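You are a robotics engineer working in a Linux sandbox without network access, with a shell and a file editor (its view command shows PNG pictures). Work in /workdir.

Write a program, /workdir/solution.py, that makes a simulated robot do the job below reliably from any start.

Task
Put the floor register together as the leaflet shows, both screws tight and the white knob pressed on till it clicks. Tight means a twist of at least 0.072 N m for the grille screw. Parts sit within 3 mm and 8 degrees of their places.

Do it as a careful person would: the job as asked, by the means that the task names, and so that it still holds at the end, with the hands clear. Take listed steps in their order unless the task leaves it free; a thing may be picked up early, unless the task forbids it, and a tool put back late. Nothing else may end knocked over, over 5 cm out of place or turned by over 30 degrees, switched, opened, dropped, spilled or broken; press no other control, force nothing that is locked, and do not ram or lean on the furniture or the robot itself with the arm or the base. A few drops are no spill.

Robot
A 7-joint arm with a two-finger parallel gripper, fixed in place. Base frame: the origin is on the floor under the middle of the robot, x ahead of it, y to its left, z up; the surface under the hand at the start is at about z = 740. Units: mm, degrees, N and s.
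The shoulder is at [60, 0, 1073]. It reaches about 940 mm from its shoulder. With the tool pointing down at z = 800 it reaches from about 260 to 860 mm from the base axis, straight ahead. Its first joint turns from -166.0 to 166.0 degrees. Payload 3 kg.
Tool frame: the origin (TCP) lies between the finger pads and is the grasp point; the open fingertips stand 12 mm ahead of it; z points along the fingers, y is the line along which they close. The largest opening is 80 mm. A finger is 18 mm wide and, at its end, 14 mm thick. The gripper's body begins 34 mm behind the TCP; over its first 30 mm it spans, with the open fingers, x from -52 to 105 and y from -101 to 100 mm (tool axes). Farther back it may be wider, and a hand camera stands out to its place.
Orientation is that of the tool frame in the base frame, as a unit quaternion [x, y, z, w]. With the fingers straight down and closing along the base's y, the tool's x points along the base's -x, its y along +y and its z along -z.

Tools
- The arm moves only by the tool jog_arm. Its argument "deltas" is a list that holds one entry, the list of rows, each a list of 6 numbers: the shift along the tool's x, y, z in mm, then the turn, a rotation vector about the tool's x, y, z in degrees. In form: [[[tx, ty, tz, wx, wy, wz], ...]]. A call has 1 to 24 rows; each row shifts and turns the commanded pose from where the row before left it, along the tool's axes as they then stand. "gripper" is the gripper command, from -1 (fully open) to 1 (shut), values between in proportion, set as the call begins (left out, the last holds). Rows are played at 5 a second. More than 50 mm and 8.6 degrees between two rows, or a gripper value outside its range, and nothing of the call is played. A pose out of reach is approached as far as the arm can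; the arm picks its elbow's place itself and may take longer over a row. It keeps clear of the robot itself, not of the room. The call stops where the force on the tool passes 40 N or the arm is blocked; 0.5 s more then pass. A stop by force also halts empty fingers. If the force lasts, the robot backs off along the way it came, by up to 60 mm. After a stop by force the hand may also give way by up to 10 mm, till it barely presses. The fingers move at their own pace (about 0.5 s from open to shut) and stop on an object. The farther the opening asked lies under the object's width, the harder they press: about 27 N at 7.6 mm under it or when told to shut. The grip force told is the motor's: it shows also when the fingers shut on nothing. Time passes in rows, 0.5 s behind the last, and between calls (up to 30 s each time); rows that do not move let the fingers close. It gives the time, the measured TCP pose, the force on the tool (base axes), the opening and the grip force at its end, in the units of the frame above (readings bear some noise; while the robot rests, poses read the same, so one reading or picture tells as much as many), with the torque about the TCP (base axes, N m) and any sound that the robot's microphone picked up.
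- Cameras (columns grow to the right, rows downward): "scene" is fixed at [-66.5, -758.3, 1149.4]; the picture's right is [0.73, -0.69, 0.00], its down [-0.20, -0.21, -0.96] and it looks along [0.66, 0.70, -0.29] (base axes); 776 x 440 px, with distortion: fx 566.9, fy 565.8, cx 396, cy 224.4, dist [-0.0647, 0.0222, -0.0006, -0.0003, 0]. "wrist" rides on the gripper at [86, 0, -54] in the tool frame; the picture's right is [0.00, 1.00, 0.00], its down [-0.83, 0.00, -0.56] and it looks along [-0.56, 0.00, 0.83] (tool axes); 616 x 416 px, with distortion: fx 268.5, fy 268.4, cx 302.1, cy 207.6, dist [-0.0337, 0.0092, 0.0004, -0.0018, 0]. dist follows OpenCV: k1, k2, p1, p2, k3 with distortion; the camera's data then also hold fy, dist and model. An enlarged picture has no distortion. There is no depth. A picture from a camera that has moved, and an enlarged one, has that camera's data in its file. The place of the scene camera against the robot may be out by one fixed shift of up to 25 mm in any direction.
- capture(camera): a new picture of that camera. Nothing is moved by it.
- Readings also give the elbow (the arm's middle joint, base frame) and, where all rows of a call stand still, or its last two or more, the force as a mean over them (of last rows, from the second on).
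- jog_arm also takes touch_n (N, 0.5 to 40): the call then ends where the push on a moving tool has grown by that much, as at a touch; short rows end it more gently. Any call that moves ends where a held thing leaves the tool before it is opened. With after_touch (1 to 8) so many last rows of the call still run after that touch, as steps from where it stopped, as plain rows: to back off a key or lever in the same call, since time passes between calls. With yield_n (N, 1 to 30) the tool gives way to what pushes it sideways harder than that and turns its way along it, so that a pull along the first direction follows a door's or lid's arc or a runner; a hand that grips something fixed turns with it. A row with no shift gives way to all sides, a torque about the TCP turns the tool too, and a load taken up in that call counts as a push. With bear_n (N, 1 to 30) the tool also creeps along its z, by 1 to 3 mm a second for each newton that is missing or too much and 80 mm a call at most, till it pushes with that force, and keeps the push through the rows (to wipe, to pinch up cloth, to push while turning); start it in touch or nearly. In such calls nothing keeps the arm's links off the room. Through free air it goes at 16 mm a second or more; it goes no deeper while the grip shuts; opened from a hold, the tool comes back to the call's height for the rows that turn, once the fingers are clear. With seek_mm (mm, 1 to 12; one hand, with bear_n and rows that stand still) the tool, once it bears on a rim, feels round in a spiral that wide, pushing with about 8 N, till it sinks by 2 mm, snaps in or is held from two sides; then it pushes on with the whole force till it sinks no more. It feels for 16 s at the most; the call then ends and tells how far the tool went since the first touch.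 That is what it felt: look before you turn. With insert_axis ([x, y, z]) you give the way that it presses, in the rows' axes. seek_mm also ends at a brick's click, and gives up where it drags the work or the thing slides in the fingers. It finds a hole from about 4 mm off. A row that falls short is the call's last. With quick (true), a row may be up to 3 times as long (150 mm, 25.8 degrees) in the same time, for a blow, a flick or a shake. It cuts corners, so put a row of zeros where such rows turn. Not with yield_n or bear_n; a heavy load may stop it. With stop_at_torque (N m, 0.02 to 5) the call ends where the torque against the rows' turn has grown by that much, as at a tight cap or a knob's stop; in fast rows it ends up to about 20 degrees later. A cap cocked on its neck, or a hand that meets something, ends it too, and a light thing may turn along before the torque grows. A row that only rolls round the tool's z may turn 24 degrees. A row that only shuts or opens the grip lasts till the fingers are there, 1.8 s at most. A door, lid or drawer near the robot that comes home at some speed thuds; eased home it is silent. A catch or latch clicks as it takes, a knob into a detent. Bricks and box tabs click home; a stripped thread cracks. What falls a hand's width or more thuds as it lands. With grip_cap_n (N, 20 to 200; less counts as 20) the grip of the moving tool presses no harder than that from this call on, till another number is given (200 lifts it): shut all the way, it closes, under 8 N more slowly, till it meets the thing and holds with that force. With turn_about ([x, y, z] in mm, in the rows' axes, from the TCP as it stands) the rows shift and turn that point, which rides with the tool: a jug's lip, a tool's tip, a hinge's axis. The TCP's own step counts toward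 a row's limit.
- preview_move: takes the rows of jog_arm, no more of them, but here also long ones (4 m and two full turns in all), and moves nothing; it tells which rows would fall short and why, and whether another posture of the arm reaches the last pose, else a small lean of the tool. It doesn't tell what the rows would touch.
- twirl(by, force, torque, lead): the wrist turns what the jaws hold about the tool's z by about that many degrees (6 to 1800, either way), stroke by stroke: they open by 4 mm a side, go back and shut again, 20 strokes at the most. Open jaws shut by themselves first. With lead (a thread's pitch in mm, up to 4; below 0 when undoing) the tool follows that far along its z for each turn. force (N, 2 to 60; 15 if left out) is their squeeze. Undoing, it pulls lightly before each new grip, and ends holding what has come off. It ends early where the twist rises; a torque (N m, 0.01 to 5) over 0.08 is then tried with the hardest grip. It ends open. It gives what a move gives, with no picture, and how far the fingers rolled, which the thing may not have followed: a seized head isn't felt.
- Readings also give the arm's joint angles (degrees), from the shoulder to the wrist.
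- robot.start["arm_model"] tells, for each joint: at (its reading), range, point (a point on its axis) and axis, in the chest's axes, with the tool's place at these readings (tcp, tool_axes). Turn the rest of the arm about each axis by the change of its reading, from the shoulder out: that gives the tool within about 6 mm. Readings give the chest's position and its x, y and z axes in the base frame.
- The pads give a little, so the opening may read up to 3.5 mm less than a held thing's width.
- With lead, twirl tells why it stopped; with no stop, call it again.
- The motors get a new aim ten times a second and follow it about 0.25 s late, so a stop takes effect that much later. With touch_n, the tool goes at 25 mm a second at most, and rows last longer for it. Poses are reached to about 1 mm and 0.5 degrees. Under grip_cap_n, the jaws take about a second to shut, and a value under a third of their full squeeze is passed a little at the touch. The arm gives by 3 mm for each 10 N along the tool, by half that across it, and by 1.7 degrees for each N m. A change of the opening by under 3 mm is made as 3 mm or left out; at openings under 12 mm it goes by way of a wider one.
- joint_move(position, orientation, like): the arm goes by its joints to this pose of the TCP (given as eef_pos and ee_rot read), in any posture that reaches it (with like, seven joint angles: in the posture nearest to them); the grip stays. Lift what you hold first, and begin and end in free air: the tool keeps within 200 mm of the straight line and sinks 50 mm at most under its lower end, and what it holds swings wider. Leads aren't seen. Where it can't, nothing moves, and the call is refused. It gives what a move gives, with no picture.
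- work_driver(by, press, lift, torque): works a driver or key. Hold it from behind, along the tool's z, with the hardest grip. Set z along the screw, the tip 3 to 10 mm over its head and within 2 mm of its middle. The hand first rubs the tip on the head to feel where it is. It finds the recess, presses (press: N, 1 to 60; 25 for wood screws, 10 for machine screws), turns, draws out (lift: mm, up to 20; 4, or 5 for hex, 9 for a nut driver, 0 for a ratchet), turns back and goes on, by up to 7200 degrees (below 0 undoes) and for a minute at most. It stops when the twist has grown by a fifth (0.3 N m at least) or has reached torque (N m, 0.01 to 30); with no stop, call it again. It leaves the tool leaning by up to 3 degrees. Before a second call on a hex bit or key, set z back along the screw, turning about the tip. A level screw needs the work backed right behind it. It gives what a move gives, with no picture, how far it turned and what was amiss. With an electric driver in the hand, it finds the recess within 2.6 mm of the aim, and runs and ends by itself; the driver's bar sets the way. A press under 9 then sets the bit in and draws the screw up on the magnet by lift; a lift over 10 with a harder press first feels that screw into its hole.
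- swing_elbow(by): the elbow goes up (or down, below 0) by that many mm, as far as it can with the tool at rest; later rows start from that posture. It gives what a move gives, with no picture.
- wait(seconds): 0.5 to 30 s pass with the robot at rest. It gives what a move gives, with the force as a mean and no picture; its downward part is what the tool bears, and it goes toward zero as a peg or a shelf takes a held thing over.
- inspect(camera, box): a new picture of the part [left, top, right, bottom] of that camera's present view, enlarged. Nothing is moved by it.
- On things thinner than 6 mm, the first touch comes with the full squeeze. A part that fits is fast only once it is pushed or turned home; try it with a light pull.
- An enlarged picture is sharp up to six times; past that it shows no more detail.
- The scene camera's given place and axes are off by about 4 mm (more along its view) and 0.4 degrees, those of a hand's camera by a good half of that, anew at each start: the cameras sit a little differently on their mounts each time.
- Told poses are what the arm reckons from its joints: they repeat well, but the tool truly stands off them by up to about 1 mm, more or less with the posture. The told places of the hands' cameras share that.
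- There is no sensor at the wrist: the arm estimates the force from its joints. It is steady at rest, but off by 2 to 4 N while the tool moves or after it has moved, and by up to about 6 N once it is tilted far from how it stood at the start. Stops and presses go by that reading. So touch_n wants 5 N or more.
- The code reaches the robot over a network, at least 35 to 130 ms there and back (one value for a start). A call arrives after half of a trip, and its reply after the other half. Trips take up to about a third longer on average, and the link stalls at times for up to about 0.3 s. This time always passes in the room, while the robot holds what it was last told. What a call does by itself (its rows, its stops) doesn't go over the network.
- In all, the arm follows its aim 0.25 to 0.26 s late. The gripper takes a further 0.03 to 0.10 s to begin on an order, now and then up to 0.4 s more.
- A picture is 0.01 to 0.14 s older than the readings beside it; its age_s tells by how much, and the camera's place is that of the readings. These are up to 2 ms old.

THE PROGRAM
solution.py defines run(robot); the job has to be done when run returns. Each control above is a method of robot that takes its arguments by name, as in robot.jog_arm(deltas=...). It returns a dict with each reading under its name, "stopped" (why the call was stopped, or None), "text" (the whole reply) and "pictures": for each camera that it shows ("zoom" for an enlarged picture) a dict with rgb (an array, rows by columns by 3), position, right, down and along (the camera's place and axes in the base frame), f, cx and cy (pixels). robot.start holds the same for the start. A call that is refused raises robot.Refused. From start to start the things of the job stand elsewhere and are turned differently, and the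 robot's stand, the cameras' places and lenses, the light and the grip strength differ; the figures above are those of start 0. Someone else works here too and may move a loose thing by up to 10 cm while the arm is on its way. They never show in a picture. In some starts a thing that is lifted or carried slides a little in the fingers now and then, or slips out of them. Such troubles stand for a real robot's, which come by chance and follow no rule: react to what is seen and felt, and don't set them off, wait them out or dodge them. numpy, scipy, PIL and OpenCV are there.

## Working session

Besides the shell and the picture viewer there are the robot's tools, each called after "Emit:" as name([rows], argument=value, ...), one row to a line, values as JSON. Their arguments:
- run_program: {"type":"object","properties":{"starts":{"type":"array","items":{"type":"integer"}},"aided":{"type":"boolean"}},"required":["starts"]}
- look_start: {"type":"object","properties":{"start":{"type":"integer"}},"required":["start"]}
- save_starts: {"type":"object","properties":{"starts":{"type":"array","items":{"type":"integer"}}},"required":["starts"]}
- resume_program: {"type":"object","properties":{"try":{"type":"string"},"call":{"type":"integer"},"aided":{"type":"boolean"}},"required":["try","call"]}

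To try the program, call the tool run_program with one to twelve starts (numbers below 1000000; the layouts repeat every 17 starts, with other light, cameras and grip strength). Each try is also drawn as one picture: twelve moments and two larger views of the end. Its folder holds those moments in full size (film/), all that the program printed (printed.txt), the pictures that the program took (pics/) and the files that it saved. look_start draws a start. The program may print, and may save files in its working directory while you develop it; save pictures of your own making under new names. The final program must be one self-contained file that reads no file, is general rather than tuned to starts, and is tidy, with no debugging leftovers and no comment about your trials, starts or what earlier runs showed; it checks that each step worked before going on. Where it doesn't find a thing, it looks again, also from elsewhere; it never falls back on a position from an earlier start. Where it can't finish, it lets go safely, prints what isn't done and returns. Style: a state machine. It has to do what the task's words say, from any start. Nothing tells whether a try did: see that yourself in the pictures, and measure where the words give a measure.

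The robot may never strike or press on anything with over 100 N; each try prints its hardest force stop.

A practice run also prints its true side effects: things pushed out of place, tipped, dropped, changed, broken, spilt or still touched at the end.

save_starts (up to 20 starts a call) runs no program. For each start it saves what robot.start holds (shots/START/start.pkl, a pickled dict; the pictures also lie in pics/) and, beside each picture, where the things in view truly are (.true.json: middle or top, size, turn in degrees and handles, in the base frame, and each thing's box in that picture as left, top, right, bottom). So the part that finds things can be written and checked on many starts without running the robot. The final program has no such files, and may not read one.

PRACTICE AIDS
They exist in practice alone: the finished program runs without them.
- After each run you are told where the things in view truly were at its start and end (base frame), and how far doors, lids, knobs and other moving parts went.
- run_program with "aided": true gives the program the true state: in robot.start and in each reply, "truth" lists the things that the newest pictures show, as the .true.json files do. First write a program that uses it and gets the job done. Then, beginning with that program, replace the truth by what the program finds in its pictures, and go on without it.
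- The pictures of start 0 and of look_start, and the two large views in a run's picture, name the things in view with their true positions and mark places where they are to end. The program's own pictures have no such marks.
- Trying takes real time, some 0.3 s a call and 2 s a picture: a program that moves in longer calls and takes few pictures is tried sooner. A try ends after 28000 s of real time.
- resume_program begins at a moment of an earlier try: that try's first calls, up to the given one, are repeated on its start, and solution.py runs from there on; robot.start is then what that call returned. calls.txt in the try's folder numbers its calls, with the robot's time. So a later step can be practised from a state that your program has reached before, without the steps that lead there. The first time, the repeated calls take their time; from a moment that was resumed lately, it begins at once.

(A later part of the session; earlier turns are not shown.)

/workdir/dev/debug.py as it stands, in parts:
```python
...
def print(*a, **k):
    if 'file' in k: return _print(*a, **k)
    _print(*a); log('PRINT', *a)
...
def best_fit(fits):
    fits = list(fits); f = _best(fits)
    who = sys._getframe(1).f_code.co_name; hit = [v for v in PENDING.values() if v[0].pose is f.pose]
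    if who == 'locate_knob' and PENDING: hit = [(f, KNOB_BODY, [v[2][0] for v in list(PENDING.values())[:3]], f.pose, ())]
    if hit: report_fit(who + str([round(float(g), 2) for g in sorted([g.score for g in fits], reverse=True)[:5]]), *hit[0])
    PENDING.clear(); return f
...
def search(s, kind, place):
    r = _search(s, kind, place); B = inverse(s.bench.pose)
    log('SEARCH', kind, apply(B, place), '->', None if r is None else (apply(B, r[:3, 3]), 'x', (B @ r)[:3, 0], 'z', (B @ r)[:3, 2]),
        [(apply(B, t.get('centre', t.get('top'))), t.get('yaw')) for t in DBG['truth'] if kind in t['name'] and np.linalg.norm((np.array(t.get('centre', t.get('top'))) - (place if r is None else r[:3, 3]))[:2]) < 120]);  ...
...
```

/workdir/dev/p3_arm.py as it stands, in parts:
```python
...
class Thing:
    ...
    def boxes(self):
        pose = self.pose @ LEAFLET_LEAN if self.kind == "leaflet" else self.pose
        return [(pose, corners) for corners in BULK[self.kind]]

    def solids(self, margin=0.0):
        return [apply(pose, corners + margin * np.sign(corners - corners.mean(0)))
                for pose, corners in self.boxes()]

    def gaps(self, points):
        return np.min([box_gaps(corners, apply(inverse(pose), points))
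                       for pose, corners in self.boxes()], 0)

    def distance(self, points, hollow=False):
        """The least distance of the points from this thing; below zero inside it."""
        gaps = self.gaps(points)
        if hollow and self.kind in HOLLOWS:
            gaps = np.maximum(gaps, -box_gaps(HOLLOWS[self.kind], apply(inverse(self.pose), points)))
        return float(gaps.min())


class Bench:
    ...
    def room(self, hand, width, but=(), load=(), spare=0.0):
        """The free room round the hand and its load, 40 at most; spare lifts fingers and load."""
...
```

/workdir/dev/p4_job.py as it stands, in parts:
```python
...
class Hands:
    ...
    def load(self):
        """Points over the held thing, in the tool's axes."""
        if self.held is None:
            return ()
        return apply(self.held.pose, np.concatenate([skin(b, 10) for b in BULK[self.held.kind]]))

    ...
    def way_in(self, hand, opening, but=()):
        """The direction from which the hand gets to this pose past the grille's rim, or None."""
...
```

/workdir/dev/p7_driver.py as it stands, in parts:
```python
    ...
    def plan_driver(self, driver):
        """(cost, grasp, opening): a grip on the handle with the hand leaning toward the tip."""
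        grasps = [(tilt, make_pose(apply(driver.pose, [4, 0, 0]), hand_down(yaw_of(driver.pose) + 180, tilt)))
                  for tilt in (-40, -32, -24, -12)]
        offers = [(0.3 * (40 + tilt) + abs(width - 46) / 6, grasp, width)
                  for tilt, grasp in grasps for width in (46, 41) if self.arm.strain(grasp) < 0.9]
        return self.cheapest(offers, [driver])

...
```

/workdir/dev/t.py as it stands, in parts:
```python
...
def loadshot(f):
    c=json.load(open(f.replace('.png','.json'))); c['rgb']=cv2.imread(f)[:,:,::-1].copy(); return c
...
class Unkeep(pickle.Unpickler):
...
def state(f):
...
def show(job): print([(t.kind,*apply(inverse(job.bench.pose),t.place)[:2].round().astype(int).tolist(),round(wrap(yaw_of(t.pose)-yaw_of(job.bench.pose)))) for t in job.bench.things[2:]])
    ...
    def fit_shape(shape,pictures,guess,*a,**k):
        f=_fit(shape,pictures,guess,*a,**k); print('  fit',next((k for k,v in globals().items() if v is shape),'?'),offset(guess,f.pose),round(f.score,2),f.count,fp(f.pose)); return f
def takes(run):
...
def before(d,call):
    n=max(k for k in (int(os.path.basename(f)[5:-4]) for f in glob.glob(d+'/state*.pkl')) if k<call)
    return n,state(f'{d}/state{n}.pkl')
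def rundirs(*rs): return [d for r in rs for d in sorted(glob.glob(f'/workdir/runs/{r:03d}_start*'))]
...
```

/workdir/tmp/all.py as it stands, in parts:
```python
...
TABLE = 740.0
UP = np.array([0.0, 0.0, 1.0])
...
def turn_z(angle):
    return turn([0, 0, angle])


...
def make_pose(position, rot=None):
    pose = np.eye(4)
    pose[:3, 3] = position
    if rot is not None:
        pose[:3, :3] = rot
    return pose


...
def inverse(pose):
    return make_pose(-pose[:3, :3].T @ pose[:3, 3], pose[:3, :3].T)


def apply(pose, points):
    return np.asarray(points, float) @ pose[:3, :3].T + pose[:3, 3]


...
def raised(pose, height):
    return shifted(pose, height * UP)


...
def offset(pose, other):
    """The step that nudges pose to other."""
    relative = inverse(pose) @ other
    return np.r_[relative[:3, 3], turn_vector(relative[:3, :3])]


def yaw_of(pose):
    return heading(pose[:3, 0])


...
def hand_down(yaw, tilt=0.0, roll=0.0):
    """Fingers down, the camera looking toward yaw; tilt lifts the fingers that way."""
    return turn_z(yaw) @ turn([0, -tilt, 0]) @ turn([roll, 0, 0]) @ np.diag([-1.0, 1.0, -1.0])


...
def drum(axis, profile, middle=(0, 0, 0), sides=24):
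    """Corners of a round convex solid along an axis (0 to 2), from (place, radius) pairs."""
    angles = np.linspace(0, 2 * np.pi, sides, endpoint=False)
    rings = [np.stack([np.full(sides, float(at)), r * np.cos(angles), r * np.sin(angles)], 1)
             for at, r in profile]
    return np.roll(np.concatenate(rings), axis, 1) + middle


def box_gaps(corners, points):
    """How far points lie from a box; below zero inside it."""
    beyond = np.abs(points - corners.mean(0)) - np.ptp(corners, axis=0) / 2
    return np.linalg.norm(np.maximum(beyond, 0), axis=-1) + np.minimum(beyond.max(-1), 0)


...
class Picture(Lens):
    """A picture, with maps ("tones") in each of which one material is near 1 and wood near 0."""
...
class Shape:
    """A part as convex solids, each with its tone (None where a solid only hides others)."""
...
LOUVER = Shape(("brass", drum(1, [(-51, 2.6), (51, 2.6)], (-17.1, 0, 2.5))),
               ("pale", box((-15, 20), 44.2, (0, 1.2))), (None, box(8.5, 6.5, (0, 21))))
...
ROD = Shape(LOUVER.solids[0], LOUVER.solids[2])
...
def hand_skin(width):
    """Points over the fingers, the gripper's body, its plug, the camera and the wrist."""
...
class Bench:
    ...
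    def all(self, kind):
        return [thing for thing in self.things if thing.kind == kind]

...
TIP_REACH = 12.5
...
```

View /workdir/tmp/a.png

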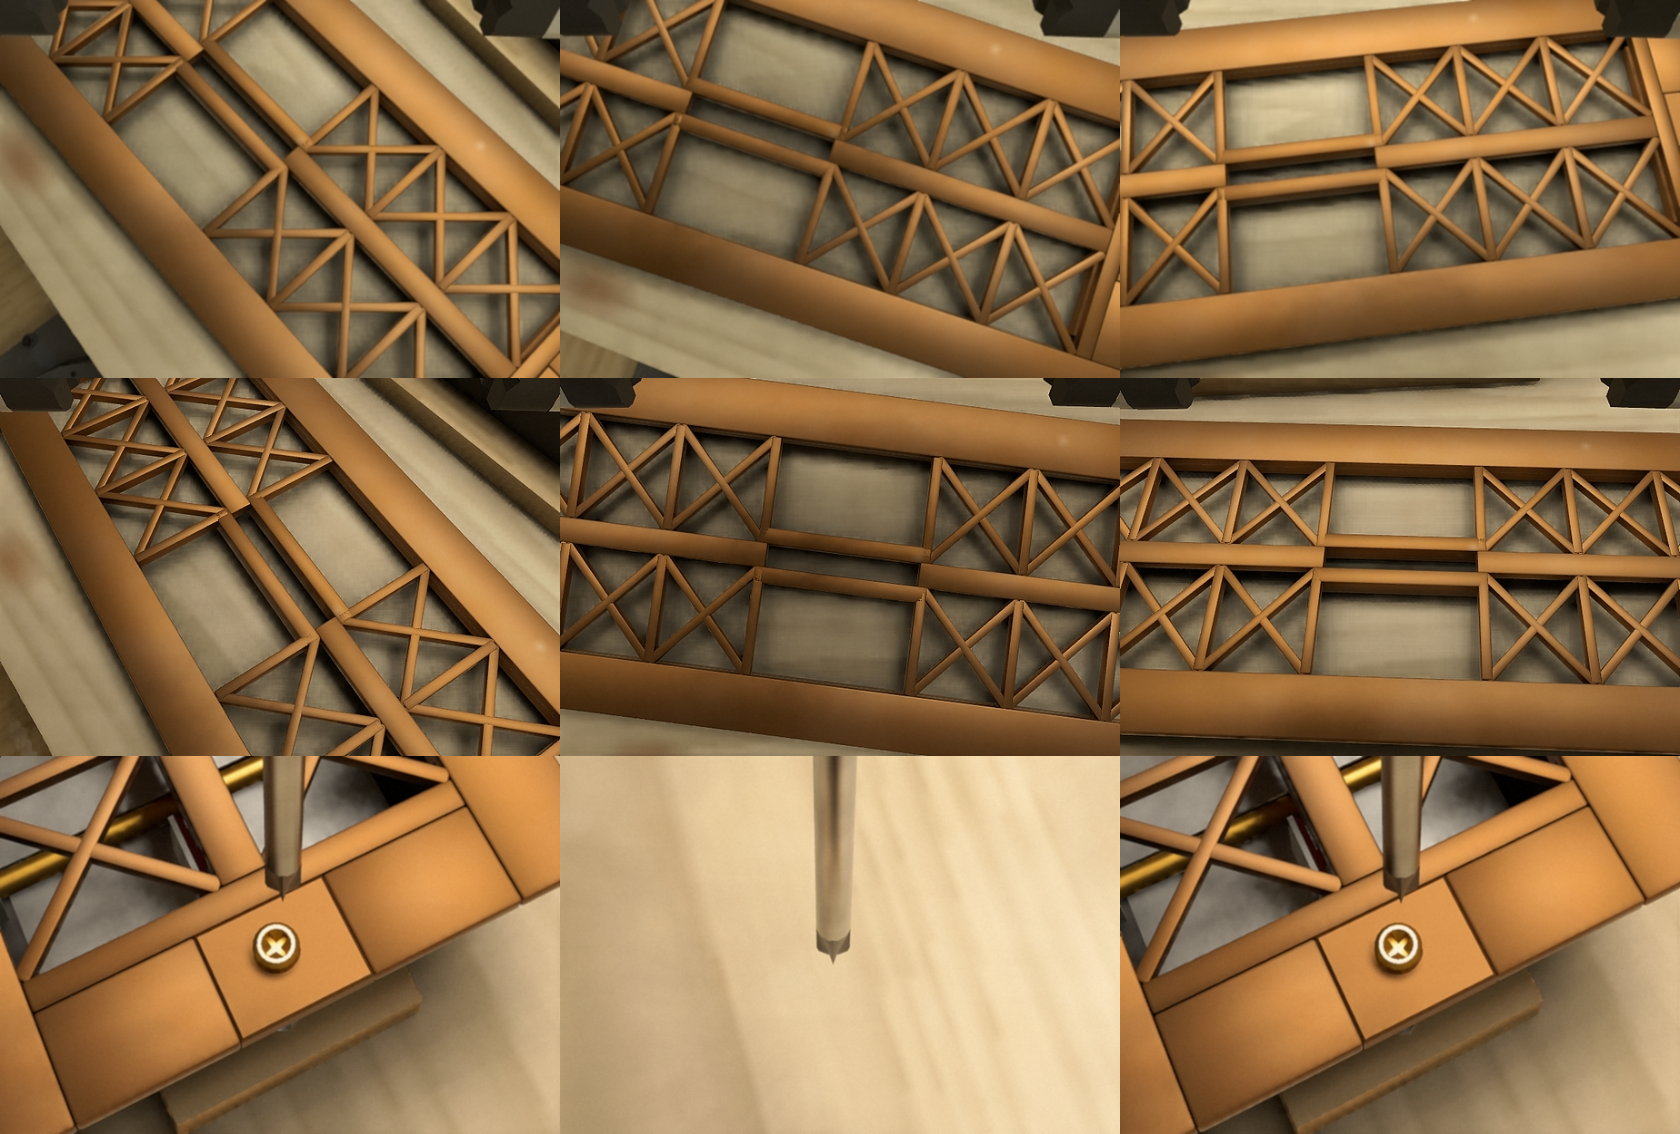

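```bash
cd /workdir && cat > solution.py <<'E'
import numpy as np
def run(robot):
    s=robot.start
    print(s['text'][:900])
    print({k:s[k] for k in s if k not in ('text','pictures','truth','arm_model')})
    r=robot.capture(camera='wrist')
    print([t for t in r['truth'] if 'screw' in t['name'] and 'block' not in t['name']])
E
grep -h "work_driver" runs/067_start2*/log.txt runs/070*/log.txt | sed 's/.*-> //' | cut -c1-95 | sed 's/\[.*//' | sort | uniq -c | sort -rn | head -20; grep -h "work_driver" runs/070_start234/log.txt | cut -c1-700 | head -2; grep -h "tip height" runs/067_start2*/log.txt | sed 's/.*height//' | tr '\n' ' '
```

```text
     28 the twist has grown  
      4 None  
      3 the bit has left its recess  
      3 it turns freely and follows no thread  
      1 the bit has slid off the head  
[857 1616s]     work_driver {'by': 1800, 'press': 10, 'lift': 4, 'torque': 0.15} -> None  [542.9 -62.5 983.6] F [-0.1  1.3 -1.5] w 31.4  ... torque: [-0.13, -0.06, -0.12] | finger_force: 41.7 | joint angles: [9.0, -3.9, -16.1, 137.0, -2.6, 46.4, 77.9] | stops so far: 1, the hardest at 67 N | turned: 384.0
[879 1705s]     work_driver {'by': 1800, 'press': 10, 'lift': 4, 'torque': 0.15} -> the twist has grown  [543.7 263.1 980.9] F [0.5 1.8 0.8] w 31.4  ... torque: [-0.23, 0.24, 0.07] | finger_force: 41.2 | joint angles: [27.5, 6.3, 1.3, 125.0, -1.5, 48.0, 81.1] | stops so far: 1, the hardest at 67 N | turned: 399.0 | stopped: the twist has grown
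 [-1.15  0.34  0.97]  [1.16 1.26 0.76]  [10.62  6.93  5.39]  [-4.36  5.44  2.46]  [-0.36 -1.32  1.13]  [ 1.28 -1.36  3.66]  [-9.23  9.27  5.2 ]  [0.74 0.62 0.76]  [-0.15  0.89  9.18]  [-0.07 -0.06  0.98]  [ 0.52 -0.26  0.8 ]  [-0.18  1.31  4.73]  [ 2.29 -2.84  0.47]  [ 1.79 -2.08  0.99]  [ 0.19 -3.14  0.35]  [ 0.67 -1.73  0.51]  [1.66 2.81 0.59]  [ 0.74 -0.72  0.92]  [-0.35  1.31  0.48]  [-1.63  1.13  1.1 ]  [-1.57 -2.05  0.79]  [-1.21 -1.07  0.87]  [-4.07  0.7   6.45]  [-0.52 -0.52  0.98]  [ 0.54 -1.04  0.87]  [-3.03 -0.81  0.8 ]  [9.69 2.99 0.46]  [-3.88 -8.66 -0.04]  [-2.04 -5.49  4.2 ]  [-2.03 -0.14  0.94]  [-6.19 -7.38  4.62]  [-0.51 -1.35  0.89] 
```

Emit:
resume_program(try="068_start234", call=884, aided=true)

```text
start 234: the program ran to its end; ended at 1912 s after 1 calls; force stops 0; side effects: fr driver is still touched; picture: runs/072_start234/film.png
truly, at the start (base frame, mm): louver middle [384.0, 322.0, 750.0], turned 109.0 degrees; louver middle [498.0, 448.0, 750.0], turned -92.0 degrees; louver middle [345.0, 485.0, 750.0], turned -110.0 degrees; louver middle [500.0, 587.0, 750.0], turned -136.0 degrees; louver middle [496.0, 344.0, 750.0], turned 154.0 degrees; louver middle [660.0, 358.0, 750.0], turned 2.0 degrees; louver middle [590.0, 356.0, 750.0], turned -12.0 degrees; tie bar middle [601.0, -258.0, 772.0], turned -85.0 degrees; floor grille middle [380.0, 61.0, 745.0], turned -97.0 degrees; grille screw middle [390.0, -329.0, 743.0], turned -106.0 degrees; grille screw middle [631.0, 2.0, 743.0], turned 21.0 degrees; slide knob middle [774.0, -211.0, 749.0], turned -164.0 degrees; screw block middle [490.0, -190.0, 749.0], turned -90.0 degrees; cross screwdriver middle [341.0, -252.0, 755.0], turned -91.0 degrees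; slotted block middle [601.0, -258.0, 749.0], turned -85.0 degrees; register frame middle [545.0, 100.0, 768.0], turned -90.0 degrees
truly, at the end (base frame, mm): louver middle [545.0, -26.0, 762.0], turned -90.0 degrees; louver middle [545.0, 226.0, 762.0], turned -90.0 degrees; louver middle [545.0, 142.0, 762.0], turned -90.0 degrees; louver middle [545.0, 184.0, 762.0], turned -90.0 degrees; louver middle [545.0, 99.0, 762.0], turned -90.0 degrees; louver middle [545.0, 16.0, 762.0], turned -90.0 degrees; louver middle [545.0, 58.0, 762.0], turned -90.0 degrees; tie bar middle [545.0, 100.0, 786.0], turned 90.0 degrees; floor grille middle [546.0, 99.0, 795.0], turned -90.0 degrees; grille screw middle [544.0, -63.0, 795.0], turned -102.0 degrees; slide knob middle [774.0, -211.0, 749.0], turned -164.0 degrees; cross screwdriver middle [541.0, -55.0, 903.0], turned 157.0 degrees; register frame middle [545.0, 100.0, 768.0], turned -90.0 degrees; screw block middle [490.0, -190.0, 749.0], turned -90.0 degrees; slotted block middle [600.0, -258.0, 749.0], turned -85.0 degrees; leaflet middle [810.0, 169.0, 873.0], turned -85.0 degrees
time_s: 1911.5
eef_pos: [552.4, -59.3, 993.9]
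ee_rot: [0.149, 0.988, 0.0, -0.032]
ft_force: [-0.1, 2.6, 0.1]
torque: [-0.33, 0.03, -0.06]
grip_width: 24.2
finger_force: 42.1
joint angles: [-10.2, -1.4, 3.3, 131.6, 0.3, 53.4, 10.0]
elbow: [133.9, -8.9, 1391.1]
chest position: [-0.1, -0.0, 1073.1]
chest axes: [[1.0, 0.0, 0.0], [0.0, 1.0, 0.0001], [0.0, -0.0001, 1.0]]
turned: 50.0
stopped: the bit has left its recess
{'stopped': 'the bit has left its recess', 'time_s': 1911.5, 'eef_pos': [552.4, -59.3, 993.9], 'ee_rot': [0.149, 0.988, 0.0, -0.032], 'ft_force': [-0.1, 2.6, 0.1], 'torque': [-0.33, 0.03, -0.06], 'grip_width': 24.2, 'finger_force': 42.1, 'joint angles': [-10.2, -1.4, 3.3, 131.6, 0.3, 53.4, 10.0], 'elbow': [133.9, -8.9, 1391.1], 'chest position': [-0.1, -0.0, 1073.1], 'chest axes': [[1.0, 0.0, 0.0], [0.0, 1.0, 0.0001], [0.0, -0.0001, 1.0]], 'turned': 50.0}
[{'name': 'grille screw', 'centre': [546.0, 263.0, 795.0], 'size': [9.0, 9.0, 20.0], 'yaw': -53.0, 'tilt': 0, 'foot_top_z': [785.0, 805.0]}, {'name': 'grille screw', 'centre': [544.0, -63.0, 795.0], 'size': [9.0, 9.0, 20.0], 'yaw': -102.0, 'tilt': 0, 'foot_top_z': [785.0, 805.0]}, {'name': 'cross screwdriver', 'centre': [541.0, -54.0, 903.0], 'size': [204.0, 34.0, 31.0], 'yaw': 157.0, 'tilt': 83, 'foot_top_z': [800.0, 1007.0], 'handles': [[548.0, -57.0, 959.0]]}]
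```

```bash
cd /workdir && grep -v "fit#\|settle" runs/070_start234/log.txt | awk -F'[][ ]' '$2>215 && $2<700' | grep -v "force on the tool changed" | cut -c1-170 | sed 's/  */ /g' | grep -v "PRINT" | head -120
```

```text
[223 346s] feel [ -0. -0. -22.] True h 56.0 aim [0. 0. 0.] F [-0.1, 0.0, 1.8]
[224 347s] grip 24 -> 24.0 0.0
[226 350s] STEP check_bar
[230 356s] STEP clear_screws
[244 372s] locate [96.63 84.25 6. ] -> (array([91.13, 83.7 , 4.4 ]), array([ 0.32, -0.93, -0.17]))
[258 390s] locate [ 428. -153.5 6. ] -> (array([ 427.12, -147.65, 4.91]), array([-0.95, -0.24, -0.18]))
[262 398s] feel [ -0. -0. -34.] False h 27.2 aim [-0.14 -0.09 -0.41] F [0.8, 0.7, 0.9]
[264 401s] feel [ 0. 0. -16.5] True h 20.2 aim [0. 0. 0.] F [0.6, 0.4, 1.0]
[264 401s] TROUBLE clear_screws something is in the way of the screw
[266 405s] STEP find_stray
[278 418s] locate [98.91 85.22 6. ] -> (array([91.08, 83.48, 4.4 ]), array([ 0.32, -0.93, -0.16]))
[278 418s] SEARCH screw [91.13 83.7 4.4 ] -> (array([91.08, 83.48, 4.4 ]), 'x', array([ 0.93, 0.32, -0.16]), 'z', array([0.15, 0.05, 0.99])) []
[278 418s] STEP check_bar
[282 423s] STEP clear_screws
[286 431s] feel [ -0. -0. -34.] False h 28.0 aim [-0.5 0.09 0.31] F [1.8, 0.4, -0.3]
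[288 434s] feel [ 0. 0. -16.5] True h 20.4 aim [0. 0. 0.] F [1.4, 0.5, 1.1]
[288 434s] TROUBLE clear_screws something is in the way of the screw
[290 438s] STEP find_stray
[302 451s] locate [97.88 85.03 6. ] -> (array([91.08, 83.61, 4.13]), array([ 0.32, -0.93, -0.17]))
[302 451s] SEARCH screw [91.08 83.48 4.4 ] -> (array([91.08, 83.61, 4.13]), 'x', array([ 0.93, 0.32, -0.17]), 'z', array([0.16, 0.04, 0.99])) []
[302 451s] STEP check_bar
[306 456s] STEP clear_screws
[310 463s] feel [ -0. -0. -34.] False h 27.3 aim [0.9 0.44 0.17] F [2.2, 0.5, -0.8]
[313 468s] feel [ 0. 0. -16.5] True h 20.4 aim [0. 0. 0.] F [1.8, 0.0, 1.3]
[313 468s] TROUBLE clear_screws something is in the way of the screw
[315 472s] STEP find_stray
[327 486s] locate [97.87 85.17 6. ] -> (array([91.22, 83.6 , 4.12]), array([ 0.32, -0.93, -0.17]))
[327 486s] SEARCH screw [91.08 83.61 4.13] -> (array([91.22, 83.6 , 4.12]), 'x', array([ 0.93, 0.32, -0.17]), 'z', array([0.16, 0.06, 0.98])) []
[327 486s] STEP check_bar
[331 490s] STEP clear_screws
[331 490s] STEP take_grille
[341 507s] feel [ -0. -0. -57.86] False h 18.3 aim [0.09 0.05 0.37] F [0.4, 1.4, -0.2]
[344 510s] grip 0 -> 21.8 42.1
[345 514s] STEP seat_grille
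[350 520s] held grille [ 1.14 -0.49 15.73] x [-57.3 -0.11 0.28] y [-0.11 57.3 -0.13]
[352 525s] feel [ -0. -0. -14.] True h 65.5 aim [0. 0. 0.] F [0.4, 0.1, -3.5]
[353 526s] grip 34 -> 33.8 0.1
[355 529s] STEP check_grille
[359 535s] STEP take_screw
[368 548s] locate [97.28 85.65 2.99] -> (array([91.04, 83.51, 3.56]), array([ 0.32, -0.94, -0.13]))
[368 548s] STEP push_stray
[368 548s] TROUBLE push_stray the screw lies where the fingers cannot reach it
[370 556s] STEP find_stray
[382 572s] locate [97.83 85.07 6. ] -> (array([91.25, 83.26, 5.14]), array([ 0.32, -0.92, -0.22]))
[382 572s] SEARCH screw [91.04 83.51 4.4 ] -> (array([91.25, 83.26, 5.14]), 'x', array([ 0.92, 0.32, -0.22]), 'z', array([0.18, 0.16, 0.97])) []
[382 572s] STEP check_grille
[386 578s] STEP take_screw
[394 588s] locate [97.24 85.33 3.7 ] -> (array([91.25, 83.51, 3.89]), array([ 0.31, -0.94, -0.15]))
[394 588s] STEP push_stray
[394 588s] TROUBLE push_stray the screw lies where the fingers cannot reach it
[396 596s] STEP find_stray
[409 616s] locate [98.05 85.05 6. ] -> (array([91.14, 83.41, 3.66]), array([ 0.31, -0.94, -0.13]))
[409 616s] SEARCH screw [91.25 83.51 4.4 ] -> (array([91.14, 83.41, 3.66]), 'x', array([ 0.94, 0.31, -0.13]), 'z', array([0.12, 0.03, 0.99])) []
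[409 616s] STEP check_grille
[414 627s] STEP take_screw
[423 642s] locate [97.26 85.44 2.83] -> (array([91.15, 83.31, 3.58]), array([ 0.31, -0.94, -0.13]))
[423 642s] STEP push_stray
[423 642s] TROUBLE push_stray the screw lies where the fingers cannot reach it
[425 651s] STEP find_stray
[439 673s] locate [97.96 84.85 6. ] -> (array([91.15, 83.57, 3.51]), array([ 0.31, -0.94, -0.14]))
[439 673s] SEARCH screw [91.15 83.31 4.4 ] -> (array([91.15, 83.57, 3.51]), 'x', array([ 0.94, 0.31, -0.14]), 'z', array([0.14, 0.05, 0.99])) []
[439 673s] STEP check_grille
[443 680s] STEP take_screw
[452 692s] locate [97.25 85.61 2.58] -> (array([91.07, 83.63, 3.56]), array([ 0.31, -0.94, -0.14]))
[452 692s] STEP push_stray
[452 692s] TROUBLE push_stray the screw lies where the fingers cannot reach it
[454 700s] STEP find_stray
[467 720s] locate [98.86 85.18 6. ] -> (array([90.98, 83.34, 3.23]), array([ 0.32, -0.94, -0.16]))
[467 720s] SEARCH screw [91.07 83.63 4.4 ] -> (array([90.98, 83.34, 3.23]), 'x', array([ 0.94, 0.32, -0.16]), 'z', array([0.16, 0.02, 0.99])) []
[467 720s] STEP check_grille
[472 729s] STEP take_screw
[481 743s] locate [97.06 85.4 2.2 ] -> (array([91.22, 83.46, 3.45]), array([ 0.32, -0.94, -0.15]))
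[481 743s] STEP push_stray
[481 743s] TROUBLE push_stray the screw lies where the fingers cannot reach it
[483 752s] STEP find_stray
[497 772s] locate [98. 84.98 6. ] -> (array([91.29, 83.58, 3.39]), array([ 0.32, -0.94, -0.13]))
[497 772s] SEARCH screw [91.22 83.46 4.4 ] -> (array([91.29, 83.58, 3.39]), 'x', array([ 0.94, 0.32, -0.13]), 'z', array([0.13, 0.03, 0.99])) []
[497 772s] STEP check_grille
[501 778s] STEP take_screw
[510 790s] locate [97.4 85.63 2.52] -> (array([91.1 , 83.49, 3.2 ]), array([ 0.32, -0.94, -0.13]))
[510 790s] STEP push_stray
[510 790s] TROUBLE push_stray the screw lies where the fingers cannot reach it
[512 798s] STEP find_stray
[524 815s] locate [98.89 85.04 6. ] -> (array([91.29, 83.9 , 3.54]), array([ 0.31, -0.93, -0.22]))
[524 815s] SEARCH screw [91.1 83.49 4.4 ] -> (array([91.29, 83.9 , 3.54]), 'x', array([ 0.93, 0.31, -0.22]), 'z', array([0.21, 0.06, 0.98])) []
[524 815s] STEP check_grille
[528 822s] STEP take_screw
[536 832s] locate [97.31 85.9 2.11] -> (array([91.36, 83.84, 3.2 ]), array([ 0.31, -0.93, -0.21]))
[536 832s] STEP push_stray
[536 832s] TROUBLE push_stray the screw lies where the fingers cannot reach it
[538 841s] STEP find_stray
[551 860s] locate [98.17 85.37 6. ] -> (array([91.17, 83.44, 3.3 ]), array([ 0.32, -0.94, -0.15]))
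[551 860s] SEARCH screw [91.36 83.84 4.4 ] -> (array([91.17, 83.44, 3.3 ]), 'x', array([ 0.94, 0.32, -0.15]), 'z', array([0.14, 0.04, 0.99])) []
[551 860s] STEP check_grille
[556 869s] STEP take_screw
[565 885s] locate [97.25 85.51 2.33] -> (array([91.27, 83.28, 3.62]), array([ 0.32, -0.94, -0.15]))
[565 885s] STEP push_stray
[569 900s] feel [ -0. -0. -39.] False h 23.2 aim [-1.39 0.64 0.87] F [2.1, 0.6, 2.4]
[570 901s] feel [-0. -0. -6.] False h 17.4 aim [-1.55 1.34 1.02] F [1.4, 1.2, -0.3]
[571 906s] feel [ 0. -67. 0.] False h 17.3 aim [-1.05 0.54 1.1 ] F [0.8, 2.1, 0.9]
[572 909s] STEP find_stray
[585 925s] locate [154.96 79.86 6. ] -> (array([149.15, 81.02, 4.43]), array([-0.06, -0.99, -0.14]))
[585 925s] SEARCH screw [91.27 83.28 4.4 ] -> (array([149.15, 81.02, 4.43]), 'x', array([ 0.99, -0.06, -0.14]), 'z', array([0.14, 0.01, 0.99])) []
[585 925s] STEP check_grille
[589 931s] STEP take_screw
[598 944s] locate [155.57 80.63 3.51] -> (array([149.29, 80.96, 4.42]), array([-0.07, -0.99, -0.13]))
[602 951s] feel [ -0. -0. -34.] False h 29.1 aim [-1.12 0.29 1.24] F [1.8, 1.1, 0.7]
[605 956s] feel [ 0. 0. -16.5] True h 14.9 aim [0. 0. 0.] F [2.0, 1.0, 1.2]
[606 958s] grip 0 -> 19.1 42.1
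[610 967s] feel [ -0. -0. -17.] False h 23.7 aim [ 0.22 0.17 -0.26] F [1.7, 0.1, 0.8]
[611 969s] feel [ -0. -0. -16.] True h 14.6 aim [0. 0. 0.] F [-0.2, 1.7, 1.5]
[612 970s] grip 31.2 -> 31.2 0.0
[614 973s] STEP find_stray
[626 986s] locate [ 283.15 -129.32 6. ] -> (array([ 277.02, -126. , 4.43]), array([-0.36, -0.92, -0.17]))
[626 986s] SEARCH screw [ 274.6 -124.97 3.73] -> (array([ 277.02, -126. , 4.43]), 'x', array([ 0.92, -0.36, -0.17]), 'z', array([ 0.16, -0.06, 0.99])) []
[626 986s] STEP check_grille
[630 993s] STEP take_screw
[638 1004s] locate [ 282.98 -128.33 3.34] -> (array([ 276.93, -125.6 , 4.13]), array([-0.36, -0.92, -0.16]))
[643 1011s] grip 18 -> 17.6 0.0
[645 1014s] feel [ -0. -0. -21.] False h 27.8 aim [ 0.29 -0.94 0.63] F [2.2, 1.1, 1.1]
```

```bash
cd /workdir && grep "stops so far\|hardest\|passed 40\|over 40" runs/070_start234/log.txt | head -0; grep -n "left the tool\|F \[.*[3-9][0-9]\.[0-9]" runs/070_start234/log.txt | grep -v "work_driver\|twirl" | cut -c1-260 | head -5; python3 - <<'E'
exec(open('/workdir/dev/t.py').read())
d='runs/070_start234'
job=state(d+'/state331.pkl'); B=inverse(job.bench.pose); show(job)
for m in job.mishaps[::2]:
    h=B@m; print('hand',h[:3,3],'z',h[:3,2],'y',h[:3,1])
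    for w in (18,24,32):
        pts=apply(m,hand_skin(w)); fr=job.bench.all('frame')[0]
        g=[box_gaps(c,apply(inverse(p),pts)) for p,c in fr.boxes()]
        print('  w',w,[ (round(x.min(),1),hand_skin(w)[x.argmin()].round().tolist()) for x in g[::2]], 'low',round(pts[:,2].min()-TABLE,1), 'leaflet',round(job.bench.all('leaflet')[0].distance(pts),1))
job=state(d+'/state368.pkl'); s=job.stray; print(apply(B,s.place))
bench=job.bench
for ang in (0,180):
  for side,tilt in itertools.product(range(0,360,90),(0,-20,-38)):
    a=yaw_of(bench.pose)+ang; ahead=turn_z(a)[:,0]; rot=hand_down(a+side,tilt); point=apply(s.pose,[6,0,0]); tips=np.r_[point[:2],TABLE+1.5]
    st=[make_pose(tips+run*ahead-TIP_REACH*rot[:,2],rot) for run in (-22,45)]
    print(ang,side,tilt,'strain %.2f'%max(map(job.arm.strain,st)),'way',job.way_in(st[0],0) is UP,'room',[round(bench.room(h,0,spare=3),1) for h in st])
E
```

```text
165:[264 401s]     jog_arm {'touch_n': 6} -> stopped in row 8: the force on the tool changed by as much as was asked; the commanded pose now lies on the row's line, as far along as the tool got  [642.6   4.9 760.2] F [0.6 0.4 1. ] w 32.0 
178:[288 434s]     jog_arm {'touch_n': 6} -> stopped in row 7: the force on the tool changed by as much as was asked; the commanded pose now lies on the row's line, as far along as the tool got  [641.9   4.9 760.4] F [1.4 0.5 1.1] w 31.9 
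191:[313 468s]     jog_arm {'touch_n': 6} -> stopped in row 7: the force on the tool changed by as much as was asked; the commanded pose now lies on the row's line, as far along as the tool got  [641.9   5.3 760.4] F [1.8 0.  1.3] w 31.9 
319:[605 956s]     jog_arm {'touch_n': 6} -> stopped in row 11: the force on the tool changed by as much as was asked; the commanded pose now lies on the row's line, as far along as the tool got  [629.  -57.4 754.9] F [2.  1.  1.2] w 32.0 
343:[652 1028s]     jog_arm {} -> stopped in row 24: the held thing left the tool; the commanded pose is now the measured one  [ 512.2 -123.8  803.5] F [-0.7  1.2 -0.3] w 0.0 
[('leaflet', -64, 169, 4), ('grille', 39, -164, 173), ('driver', 274, -202, -1), ('knob', 311, 228, 0), ('block', 290, -55, 0), ('fitted louver', 126, 0, 0), ('fitted louver', 84, 0, 0), ('fitted louver', -126, 0, 0), ('fitted louver', -84, 0, 0), ('fitted louver', -42, 0, 0), ('fitted louver', 0, 0, 0), ('fitted louver', 42, 0, 0), ('stand', 358, 56, 5), ('tie bar', 0, 0, 0), ('screw', 427, -148, -76), ('screw', 91, 84, 19)]
hand [94.77 97.51 20.2 ] z [ 0.13 -0.38 -0.91] y [-0.94 -0.33  0.01]
  w 18 [(np.float64(5.8), [22.0, 101.0, -34.0]), (np.float64(4.6), [8.0, 23.0, 10.0])] low 6.2 leaflet 22.9
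  w 24 [(np.float64(5.8), [22.0, 101.0, -34.0]), (np.float64(3.8), [8.0, 26.0, 10.0])] low 6.2 leaflet 22.9
  w 32 [(np.float64(5.8), [22.0, 101.0, -34.0]), (np.float64(2.6), [6.0, 30.0, 12.0])] low 6.2 leaflet 22.9
hand [94.77 96.81 20.4 ] z [ 0.13 -0.38 -0.91] y [-0.95 -0.32  0.  ]
  w 18 [(np.float64(5.8), [22.0, 101.0, -34.0]), (np.float64(4.2), [8.0, 23.0, 10.0])] low 6.5 leaflet 24.2
  w 24 [(np.float64(5.8), [22.0, 101.0, -34.0]), (np.float64(3.5), [6.0, 26.0, 12.0])] low 6.4 leaflet 24.2
  w 32 [(np.float64(5.8), [22.0, 101.0, -34.0]), (np.float64(2.2), [6.0, 30.0, 12.0])] low 6.4 leaflet 24.2
hand [94.37 96.81 20.4 ] z [ 0.13 -0.38 -0.91] y [-0.95 -0.33  0.01]
  w 18 [(np.float64(5.7), [22.0, 101.0, -34.0]), (np.float64(4.2), [8.0, 23.0, 10.0])] low 6.4 leaflet 23.8
  w 24 [(np.float64(5.7), [22.0, 101.0, -34.0]), (np.float64(3.3), [6.0, 26.0, 12.0])] low 6.4 leaflet 23.8
  w 32 [(np.float64(5.7), [22.0, 101.0, -34.0]), (np.float64(2.0), [6.0, 30.0, 12.0])] low 6.4 leaflet 23.8
[91.04 83.51  4.4 ]
0 0 0 strain 0.39 way False room [-5.0, -8.0]
0 0 -20 strain 0.38 way False room [-5.2, -8.5]
0 0 -38 strain 0.37 way False room [-5.1, -8.7]
0 90 0 strain 0.00 way False room [-5.0, -5.0]
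0 90 -20 strain 0.00 way True room [3.3, 10.3]
0 90 -38 strain 0.00 way True room [-34.0, -29.3]
0 180 0 strain 0.00 way False room [-5.0, -8.0]
0 180 -20 strain 0.00 way False room [-5.2, -5.2]
0 180 -38 strain 0.00 way False room [-5.1, -5.1]
0 270 0 strain 0.45 way False room [-5.0, -5.0]
0 270 -20 strain 0.45 way False room [-5.2, -5.2]
0 270 -38 strain 0.63 way False room [-5.1, -11.3]
180 0 0 strain 0.00 way False room [-5.0, -5.0]
180 0 -20 strain 0.00 way False room [-5.2, -5.2]
180 0 -38 strain 0.00 way False room [-5.1, -5.1]
180 90 0 strain 0.38 way False room [-5.0, -5.0]
180 90 -20 strain 0.38 way False room [-5.2, -5.2]
180 90 -38 strain 0.63 way False room [-5.1, -5.1]
180 180 0 strain 0.46 way False room [-5.0, -5.0]
180 180 -20 strain 0.45 way False room [-7.6, -5.2]
180 180 -38 strain 0.44 way False room [-11.3, -5.1]
180 270 0 strain 0.00 way False room [-5.0, -5.0]
180 270 -20 strain 0.00 way True room [3.3, 3.3]
180 270 -38 strain 0.00 way True room [-30.9, -35.6]
```

```bash
cd /workdir && grep -n "stops so far" runs/070_start234/log.txt | cut -c1-60 | head -2; grep -n "stopped in\|->" runs/070_start234/log.txt | grep -v "changed by as much\|locate\|SEARCH\|grip \|drive" | cut -c1-250; grep -v "fit#\|settle" runs/070_start234/log.txt | awk -F'[][ ]' '$2>700 && $2<800' | grep -v "force on the tool changed" | cut -c1-140 | sed 's/  */ /g' | grep -v "PRINT" | head -40
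```

```text
450:[857 1616s]     work_driver {'by': 1800, 'press': 10, 'l
466:[879 1705s]     work_driver {'by': 1800, 'press': 10, 'l
343:[652 1028s]     jog_arm {} -> stopped in row 24: the held thing left the tool; the commanded pose is now the measured one  [ 512.2 -123.8  803.5] F [-0.7  1.2 -0.3] w 0.0 
344:[652 1028s] TROUBLE insert_screw the arm stopped: stopped in row 24: the held thing left the tool; the commanded pose is now the measured one
345:[652 1028s] PRINT insert_screw: the arm stopped: stopped in row 24: the held thing left the tool; the commanded pose is now the measured one
396:[762 1258s]     twirl {'by': np.float64(1709.9999999999998), 'force': 15} -> None  [545.3 -63.3 815.4] F [0.  1.2 0. ] w 14.9  ... mean force: [-0.07, 1.26, 0.24] | torque: [-0.11, 0.11, -0.05] | finger_force: 0.0 | joint angles: [37.9, 25.8, -40
397:[763 1303s]     twirl {'by': np.float64(619.9999999999998), 'force': 15} -> None  [545.3 -63.6 814.9] F [0.2 2.4 0. ] w 14.9  ... mean force: [0.33, 2.29, -0.08] | torque: [-0.34, 0.14, 0.12] | finger_force: 0.1 | joint angles: [15.8, 20.3, -20.8
424:[815 1442s]     twirl {'by': np.float64(1709.9999999999998), 'force': 15} -> None  [546.1 263.4 815.6] F [0.1 3.1 0.2] w 14.9  ... mean force: [0.21, 2.86, 0.3] | torque: [-0.27, 0.07, 0.07] | finger_force: 0.1 | joint angles: [61.0, 30.2, -31.0,
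425:[816 1488s]     twirl {'by': np.float64(629.9999999999998), 'force': 15} -> None  [545.2 263.6 815.1] F [-0.4  1.1  0.9] w 14.9  ... mean force: [-0.17, 1.4, 0.83] | torque: [-0.12, 0.11, -0.05] | finger_force: 0.0 | joint angles: [39.0, 26.1, -9
432:[834 1516s]     jog_arm {'gripper': 1.0} -> stopped in row 1: the force on the tool passed its limit at 67 N (the readings are from after the stop); the commanded pose is now the measured one  [ 344.2 -177.1  755.5] F [1.3 1.7 1. ] w 33.0 
[708 1109s] locate [444.05 -34.2 6. ] -> (array([436.81, -34.64, 4.54]), array([ 0.15, -0.97, -0.18]))
[708 1109s] SEARCH screw [440.37 -34.84 4.45] -> (array([436.81, -34.64, 4.54]), 'x', array([ 0.97, 0.15, -0.18]), 'z', array([0.17, 0.
[708 1109s] STEP check_grille
[713 1117s] STEP take_screw
[721 1128s] locate [443.13 -33.67 3.38] -> (array([436.82, -34.67, 4.35]), array([ 0.15, -0.97, -0.17]))
[726 1136s] grip 18 -> 18.0 0.0
[728 1139s] feel [ -0. -0. -21.] False h 28.0 aim [-0.22 0.02 0.52] F [0.7, 1.4, 2.2]
[730 1143s] feel [ 0. 0. -16.5] True h 15.3 aim [0. 0. 0.] F [0.5, 1.4, 4.8]
[731 1144s] grip 0 -> 7.7 42.0
[732 1146s] STEP insert_screw
[744 1169s] held screw [-4.32 -0.1 11.03] x [-0.27 0.44 57.3 ] y [ -0. -57.3 0.44]
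[749 1178s] feel [ -0. -0. -17.] True h 78.0 aim [0. 0. 0.] F [0.5, 0.5, -1.0]
[750 1179s] grip 18 -> 17.7 0.0
[752 1182s] STEP run_in_screw
[760 1196s] feel [ -0. -0. -17.] True h 73.7 aim [0. 0. 0.] F [0.8, 0.2, 2.3]
[762 1258s] twirl {'by': np.float64(1709.9999999999998), 'force': 15} -> None [545.3 -63.3 815.4] F [0. 1.2 0. ] w 14.9 ... mean forc
[763 1303s] twirl {'by': np.float64(619.9999999999998), 'force': 15} -> None [545.3 -63.6 814.9] F [0.2 2.4 0. ] w 14.9 ... mean force
[764 1304s] grip 24 -> 23.9 0.1
[770 1312s] STEP take_screw
[778 1324s] locate [ 428.71 -153.84 3.73] -> (array([ 426.93, -147.75, 5.07]), array([-0.95, -0.24, -0.17]))
[783 1330s] grip 18 -> 17.9 0.1
[785 1333s] feel [ -0. -0. -21.] False h 28.7 aim [-0.45 0.33 1.21] F [2.5, 2.5, 1.0]
[788 1338s] feel [ 0. 0. -16.5] True h 15.4 aim [0. 0. 0.] F [1.9, 1.4, 0.9]
[789 1340s] grip 0 -> 7.7 41.7
[790 1341s] STEP insert_screw
```

```bash
cd /workdir && sed -n 426,440p runs/070_start234/log.txt | cut -c1-200 | sed 's/  */ /g'; grep -h "passed its limit" runs/06[07]_start*/log.txt | cut -c1-110 | sed 's/  */ /g'; python3 - <<'E'
exec(open('/workdir/dev/t.py').read())
d='runs/070_start234'
n,job=before(d,834); show(job); B=inverse(job.bench.pose)
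dr=job.bench.all('driver')[0]; p=job.plan_driver(dr); print(p[0],p[2],(B@p[1])[:3,3],(B@p[1])[:3,2])
for w in (p[2],32):
  pts=apply(p[1],hand_skin(2*math.ceil(w/2)))
  for t in job.bench.things:
    g=t.gaps(pts)
    if g.min()<15: print(w,t.kind,round(g.min(),1),hand_skin(2*math.ceil(w/2))[g.argmin()])
  print('low',pts[:,2].min()-TABLE,hand_skin(2*math.ceil(w/2))[pts[:,2].argmin()])
E
```

```text
[817 1489s] grip 24 -> 23.9 0.1
[823 1497s] fit#127 CROWN measure_head[0.94, 0.94, 0.92] d [-1.57 1.13 -0.52 0. 0. 0. ] score 0.94 n 51 at [545.27 263.32 804.57] 0.0
[823 1497s] STEP take_driver
[827 1503s] fit#128 DRIVER_CAPS refit d [-0.37 0.57 0. 0. -0. -0.37] score 0.81 n 99 at [ 343.64 -174.35 756.17] -91.4
[832 1514s] feel [ -0. -0. -57.] False h 18.1 aim [ 1.43 0.93 -0.05] F [0.6, 0.3, 3.3]
[833 1515s] settle 1 miss [ 0.75 0.74 0.3 -0.24 0.24 -0.04] aim [0.75 0.74 0.3 ] j [ 8. 22. -28. 155. -103. 29. -4.]
[834 1516s] jog_arm {'gripper': 1.0} -> stopped in row 1: the force on the tool passed its limit at 67 N (the readings are from after the stop); the commanded pose is now the measured one [ 344.2
[834 1516s] grip 0 -> 33.0 41.3
[835 1518s] STEP align_driver
[839 1530s] jog_arm {'touch_n': 5} -> stopped in row 20: the force on the tool changed by as much as was asked; the commanded pose now lies on the row's line, as far along as the tool got [ 403. 
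[839 1530s] feel [ -0. -0. -33.] True h 164.4 aim [0. 0. 0.] F [0.6, 2.1, 2.5]
[844 1543s] jog_arm {'touch_n': 5} -> stopped in row 19: the force on the tool changed by as much as was asked; the commanded pose now lies on the row's line, as far along as the tool got [ 420. 
[844 1543s] feel [ -0. -0. -55.] True h 175.8 aim [0. 0. 0.] F [-0.1, 2.8, 2.5]
[845 1544s] jog_arm {'touch_n': 5} -> stopped in row 3: the force on the tool changed by as much as was asked; the commanded pose now lies on the row's line, as far along as the tool got [ 420. 
[845 1544s] feel [ -0. -0. -55.] True h 175.8 aim [0. 0. 0.] F [-0.5, 2.2, 1.9]
[664 1628s] jog_arm {'gripper': 0.2875} -> stopped in row 17: the force on the tool passed its limit at 55
[664 1628s] TROUBLE take_stray the arm stopped: stopped in row 17: the force on the tool passed its limit at 5
[664 1628s] PRINT take_stray: the arm stopped: stopped in row 17: the force on the tool passed its limit at 55
[265 446s] jog_arm {'touch_n': 6} -> stopped in row 11: the force on the tool passed its limit at 40 N (th
[479 1143s] jog_arm {'touch_n': 12} -> stopped in row 11: the force on the tool passed its limit at 40 N (
[445 1127s] work_driver {'by': 1800, 'press': 10, 'lift': 4, 'torque': 0.15} -> the force on the tool pass
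[284 491s] jog_arm {'touch_n': 6} -> stopped in row 11: the force on the tool passed its limit at 40 N (th
[378 582s] jog_arm {'gripper': 1.0} -> stopped in row 1: the force on the tool passed its limit at 40 N (t
[400 736s] jog_arm {'touch_n': 6} -> stopped in row 11: the force on the tool passed its limit at 40 N (th
[311 479s] jog_arm {'gripper': 1.0} -> stopped in row 1: the force on the tool passed its limit at 77 N (t
[('leaflet', -64, 169, 4), ('driver', 274, -202, -1), ('knob', 311, 228, 0), ('block', 290, -55, 0), ('fitted louver', 126, 0, 0), ('fitted louver', 84, 0, 0), ('fitted louver', -126, 0, 0), ('fitted louver', -84, 0, 0), ('fitted louver', -42, 0, 0), ('fitted louver', 0, 0, 0), ('fitted louver', 42, 0, 0), ('stand', 358, 56, 5), ('tie bar', 0, 0, 0), ('grille', 0, 0, 0), ('head', 163, -1, 90), ('head', -163, 0, 90)]
1.973903917581378 46 [ 278.2  -202.21   16.04] [ 0.64 -0.01 -0.77]
46 driver 3.5 [ -7.33  15.54 -34.  ]
low 2.6044031726698904 [-6.  23.  12.5]
32 driver -1.0 [-6.  16.  12.5]
low 2.6044031726698904 [-6.  16.  12.5]
```

```bash
cd /workdir && cat > tmp/rodcases.py <<'E'
exec(open('/workdir/dev/t.py').read())
import re
cases=[]
for d in rundirs(48,60,67,70):
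    T=None;step=None
    for l in open(d+'/log.txt'):
        if not l.startswith('['): continue
        c=int(l[1:].split()[0])
        if ' STEP ' in l: step=l.split()[-1]; c0=c; n=0; pc=None
        if step!='seat_louver': continue
        if 'held louver' in l: n+=1; pc=c
        m=re.search(r'feel \[(.*?)\] True h ([\d.]+)',l)
        if m and n==1 and float(m.group(2))<45:
            T=T or takes(d); job=state(f'{d}/state{c0}.pkl'); p=[p for p in T if p.call==pc]
            if p:
                p=p[0]; cases.append((d[5:],c0,p.file,p.pose,p.tint,p.hiders,p.hand,job.held.pose,float(m.group(2))))
pickle.dump(cases,open('tmp/rodcases.pkl','wb')); print(len(cases))
E
python3 tmp/rodcases.py; cat > tmp/rodtest.py <<'E'
exec(open('/workdir/dev/t.py').read())
cases=pickle.load(open('tmp/rodcases.pkl','rb'))
ENDS=Shape(*ROD.solids,sharp=lambda p:np.abs(p[:,1])>44)
ENDS2=Shape(*ROD.solids,sharp=lambda p:np.abs(p[:,1])>36)
THICK=Shape(("brass", drum(1, [(-51, 2.75), (51, 2.75)], (-17.1, 0, 2.5))),ROD.solids[1])
def hold(shape,p,hand,held,spread,reach=6):
    g=hand@held
    f=best_fit(fit_shape(shape,[p],raised(g,-sag),spread,near) for sag,near in ((0,1.5),(2.5,1.5),(5,1.5),(0,reach)))
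    return inverse(hand)@f.pose,f
S=(3,.5,3,2,0,.3)
M={'now':lambda *a:hold(ROD,*a,S),'x1':lambda *a:hold(ROD,*a,(1,.5,3,2,0,.3)),'ends':lambda *a:hold(ENDS,*a,S),'ends36':lambda *a:hold(ENDS2,*a,S),'ends1.5':lambda *a:hold(ENDS2,*a,(1.5,.5,3,2,0,.3)),'louver':lambda *a:hold(LOUVER,*a,S)}
R={k:[] for k in M}
for name,c0,f,pose,tint,hiders,hand,held,h in cases:
    p=Picture(loadshot(f),pose,tint,hiders)
    for k,m in M.items():
        e,fit=m(p,hand,held); R[k].append((h-12-inverse(e)[2,3],offset(held,e)[0],offset(held,e)[1],offset(held,e)[3],fit.score,fit.count,held[0,0]>0))
for k,r in R.items():
    r=np.array(r)
    for side in (0,1):
        q=r[r[:,6]==side]; print(k,side,len(q),'z err mean %.2f sd %.2f max %.1f %.1f'%(q[:,0].mean(),q[:,0].std(),q[:,0].min(),q[:,0].max()),'dx sd %.2f dy sd %.2f roll sd %.2f'%tuple(q[:,1:4].std(0)),'score min %.2f p5 %.2f n min %d'%(q[:,4].min(),np.percentile(q[:,4],5),q[:,5].min()))
E
python3 tmp/rodtest.py
```

```text
130
now 0 31 z err mean 0.09 sd 0.70 max -1.4 2.5 dx sd 0.59 dy sd 0.21 roll sd 0.32 score min 0.69 p5 0.81 n min 244
now 1 99 z err mean -0.02 sd 0.49 max -1.2 2.5 dx sd 0.52 dy sd 0.21 roll sd 0.62 score min 0.75 p5 0.78 n min 67
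x1 0 31 z err mean 0.07 sd 0.56 max -1.4 1.4 dx sd 0.37 dy sd 0.21 roll sd 0.31 score min 0.66 p5 0.81 n min 244
x1 1 99 z err mean 0.01 sd 0.47 max -1.1 2.5 dx sd 0.46 dy sd 0.20 roll sd 0.62 score min 0.75 p5 0.78 n min 68
ends 0 31 z err mean -0.18 sd 0.39 max -1.5 0.5 dx sd 0.38 dy sd 0.24 roll sd 0.20 score min 0.71 p5 0.76 n min 47
ends 1 99 z err mean -0.03 sd 0.54 max -1.3 2.5 dx sd 0.50 dy sd 0.23 roll sd 0.63 score min 0.72 p5 0.76 n min 35
ends36 0 31 z err mean -0.15 sd 0.44 max -1.5 0.5 dx sd 0.37 dy sd 0.23 roll sd 0.56 score min 0.69 p5 0.74 n min 83
ends36 1 99 z err mean -0.06 sd 0.49 max -1.2 2.5 dx sd 0.53 dy sd 0.22 roll sd 0.58 score min 0.74 p5 0.78 n min 53
ends1.5 0 31 z err mean -0.14 sd 0.44 max -1.5 0.5 dx sd 0.37 dy sd 0.23 roll sd 0.56 score min 0.69 p5 0.73 n min 83
ends1.5 1 99 z err mean -0.05 sd 0.49 max -1.2 2.5 dx sd 0.51 dy sd 0.22 roll sd 0.58 score min 0.74 p5 0.78 n min 53
louver 0 31 z err mean 0.19 sd 0.56 max -1.0 1.6 dx sd 0.59 dy sd 0.21 roll sd 0.37 score min 0.48 p5 0.63 n min 222
louver 1 99 z err mean 0.31 sd 0.83 max -1.0 3.8 dx sd 1.41 dy sd 0.47 roll sd 0.75 score min 0.49 p5 0.60 n min 218
```

```bash
cd /workdir && cat > solution.py <<'E'
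import numpy as np
def run(robot):
    s=robot.start
    print({k:s[k] for k in ('eef_pos','ee_rot','ft_force','grip_width','stopped') if k in s})
    r=robot.capture(camera='wrist')
    print([t for t in r['truth'] if 'louver' in t['name'] and abs(t['centre'][0]-546)<20 and t['centre'][1]<200])
E
python3 - <<'E'
import cv2,numpy as np,glob
ns=['133','144','148','161','169','178','188','195','200']
ims=[cv2.resize(cv2.imread(f'/workdir/runs/068_start236/pics/{n}_zoom.png')[::-1,::-1],(560,378)) for n in ns[3:]]
cv2.imwrite('/workdir/tmp/a.png',np.vstack([np.hstack(ims[i:i+3]) for i in range(0,len(ims),3)]))
E
```

```text
(no output)
```

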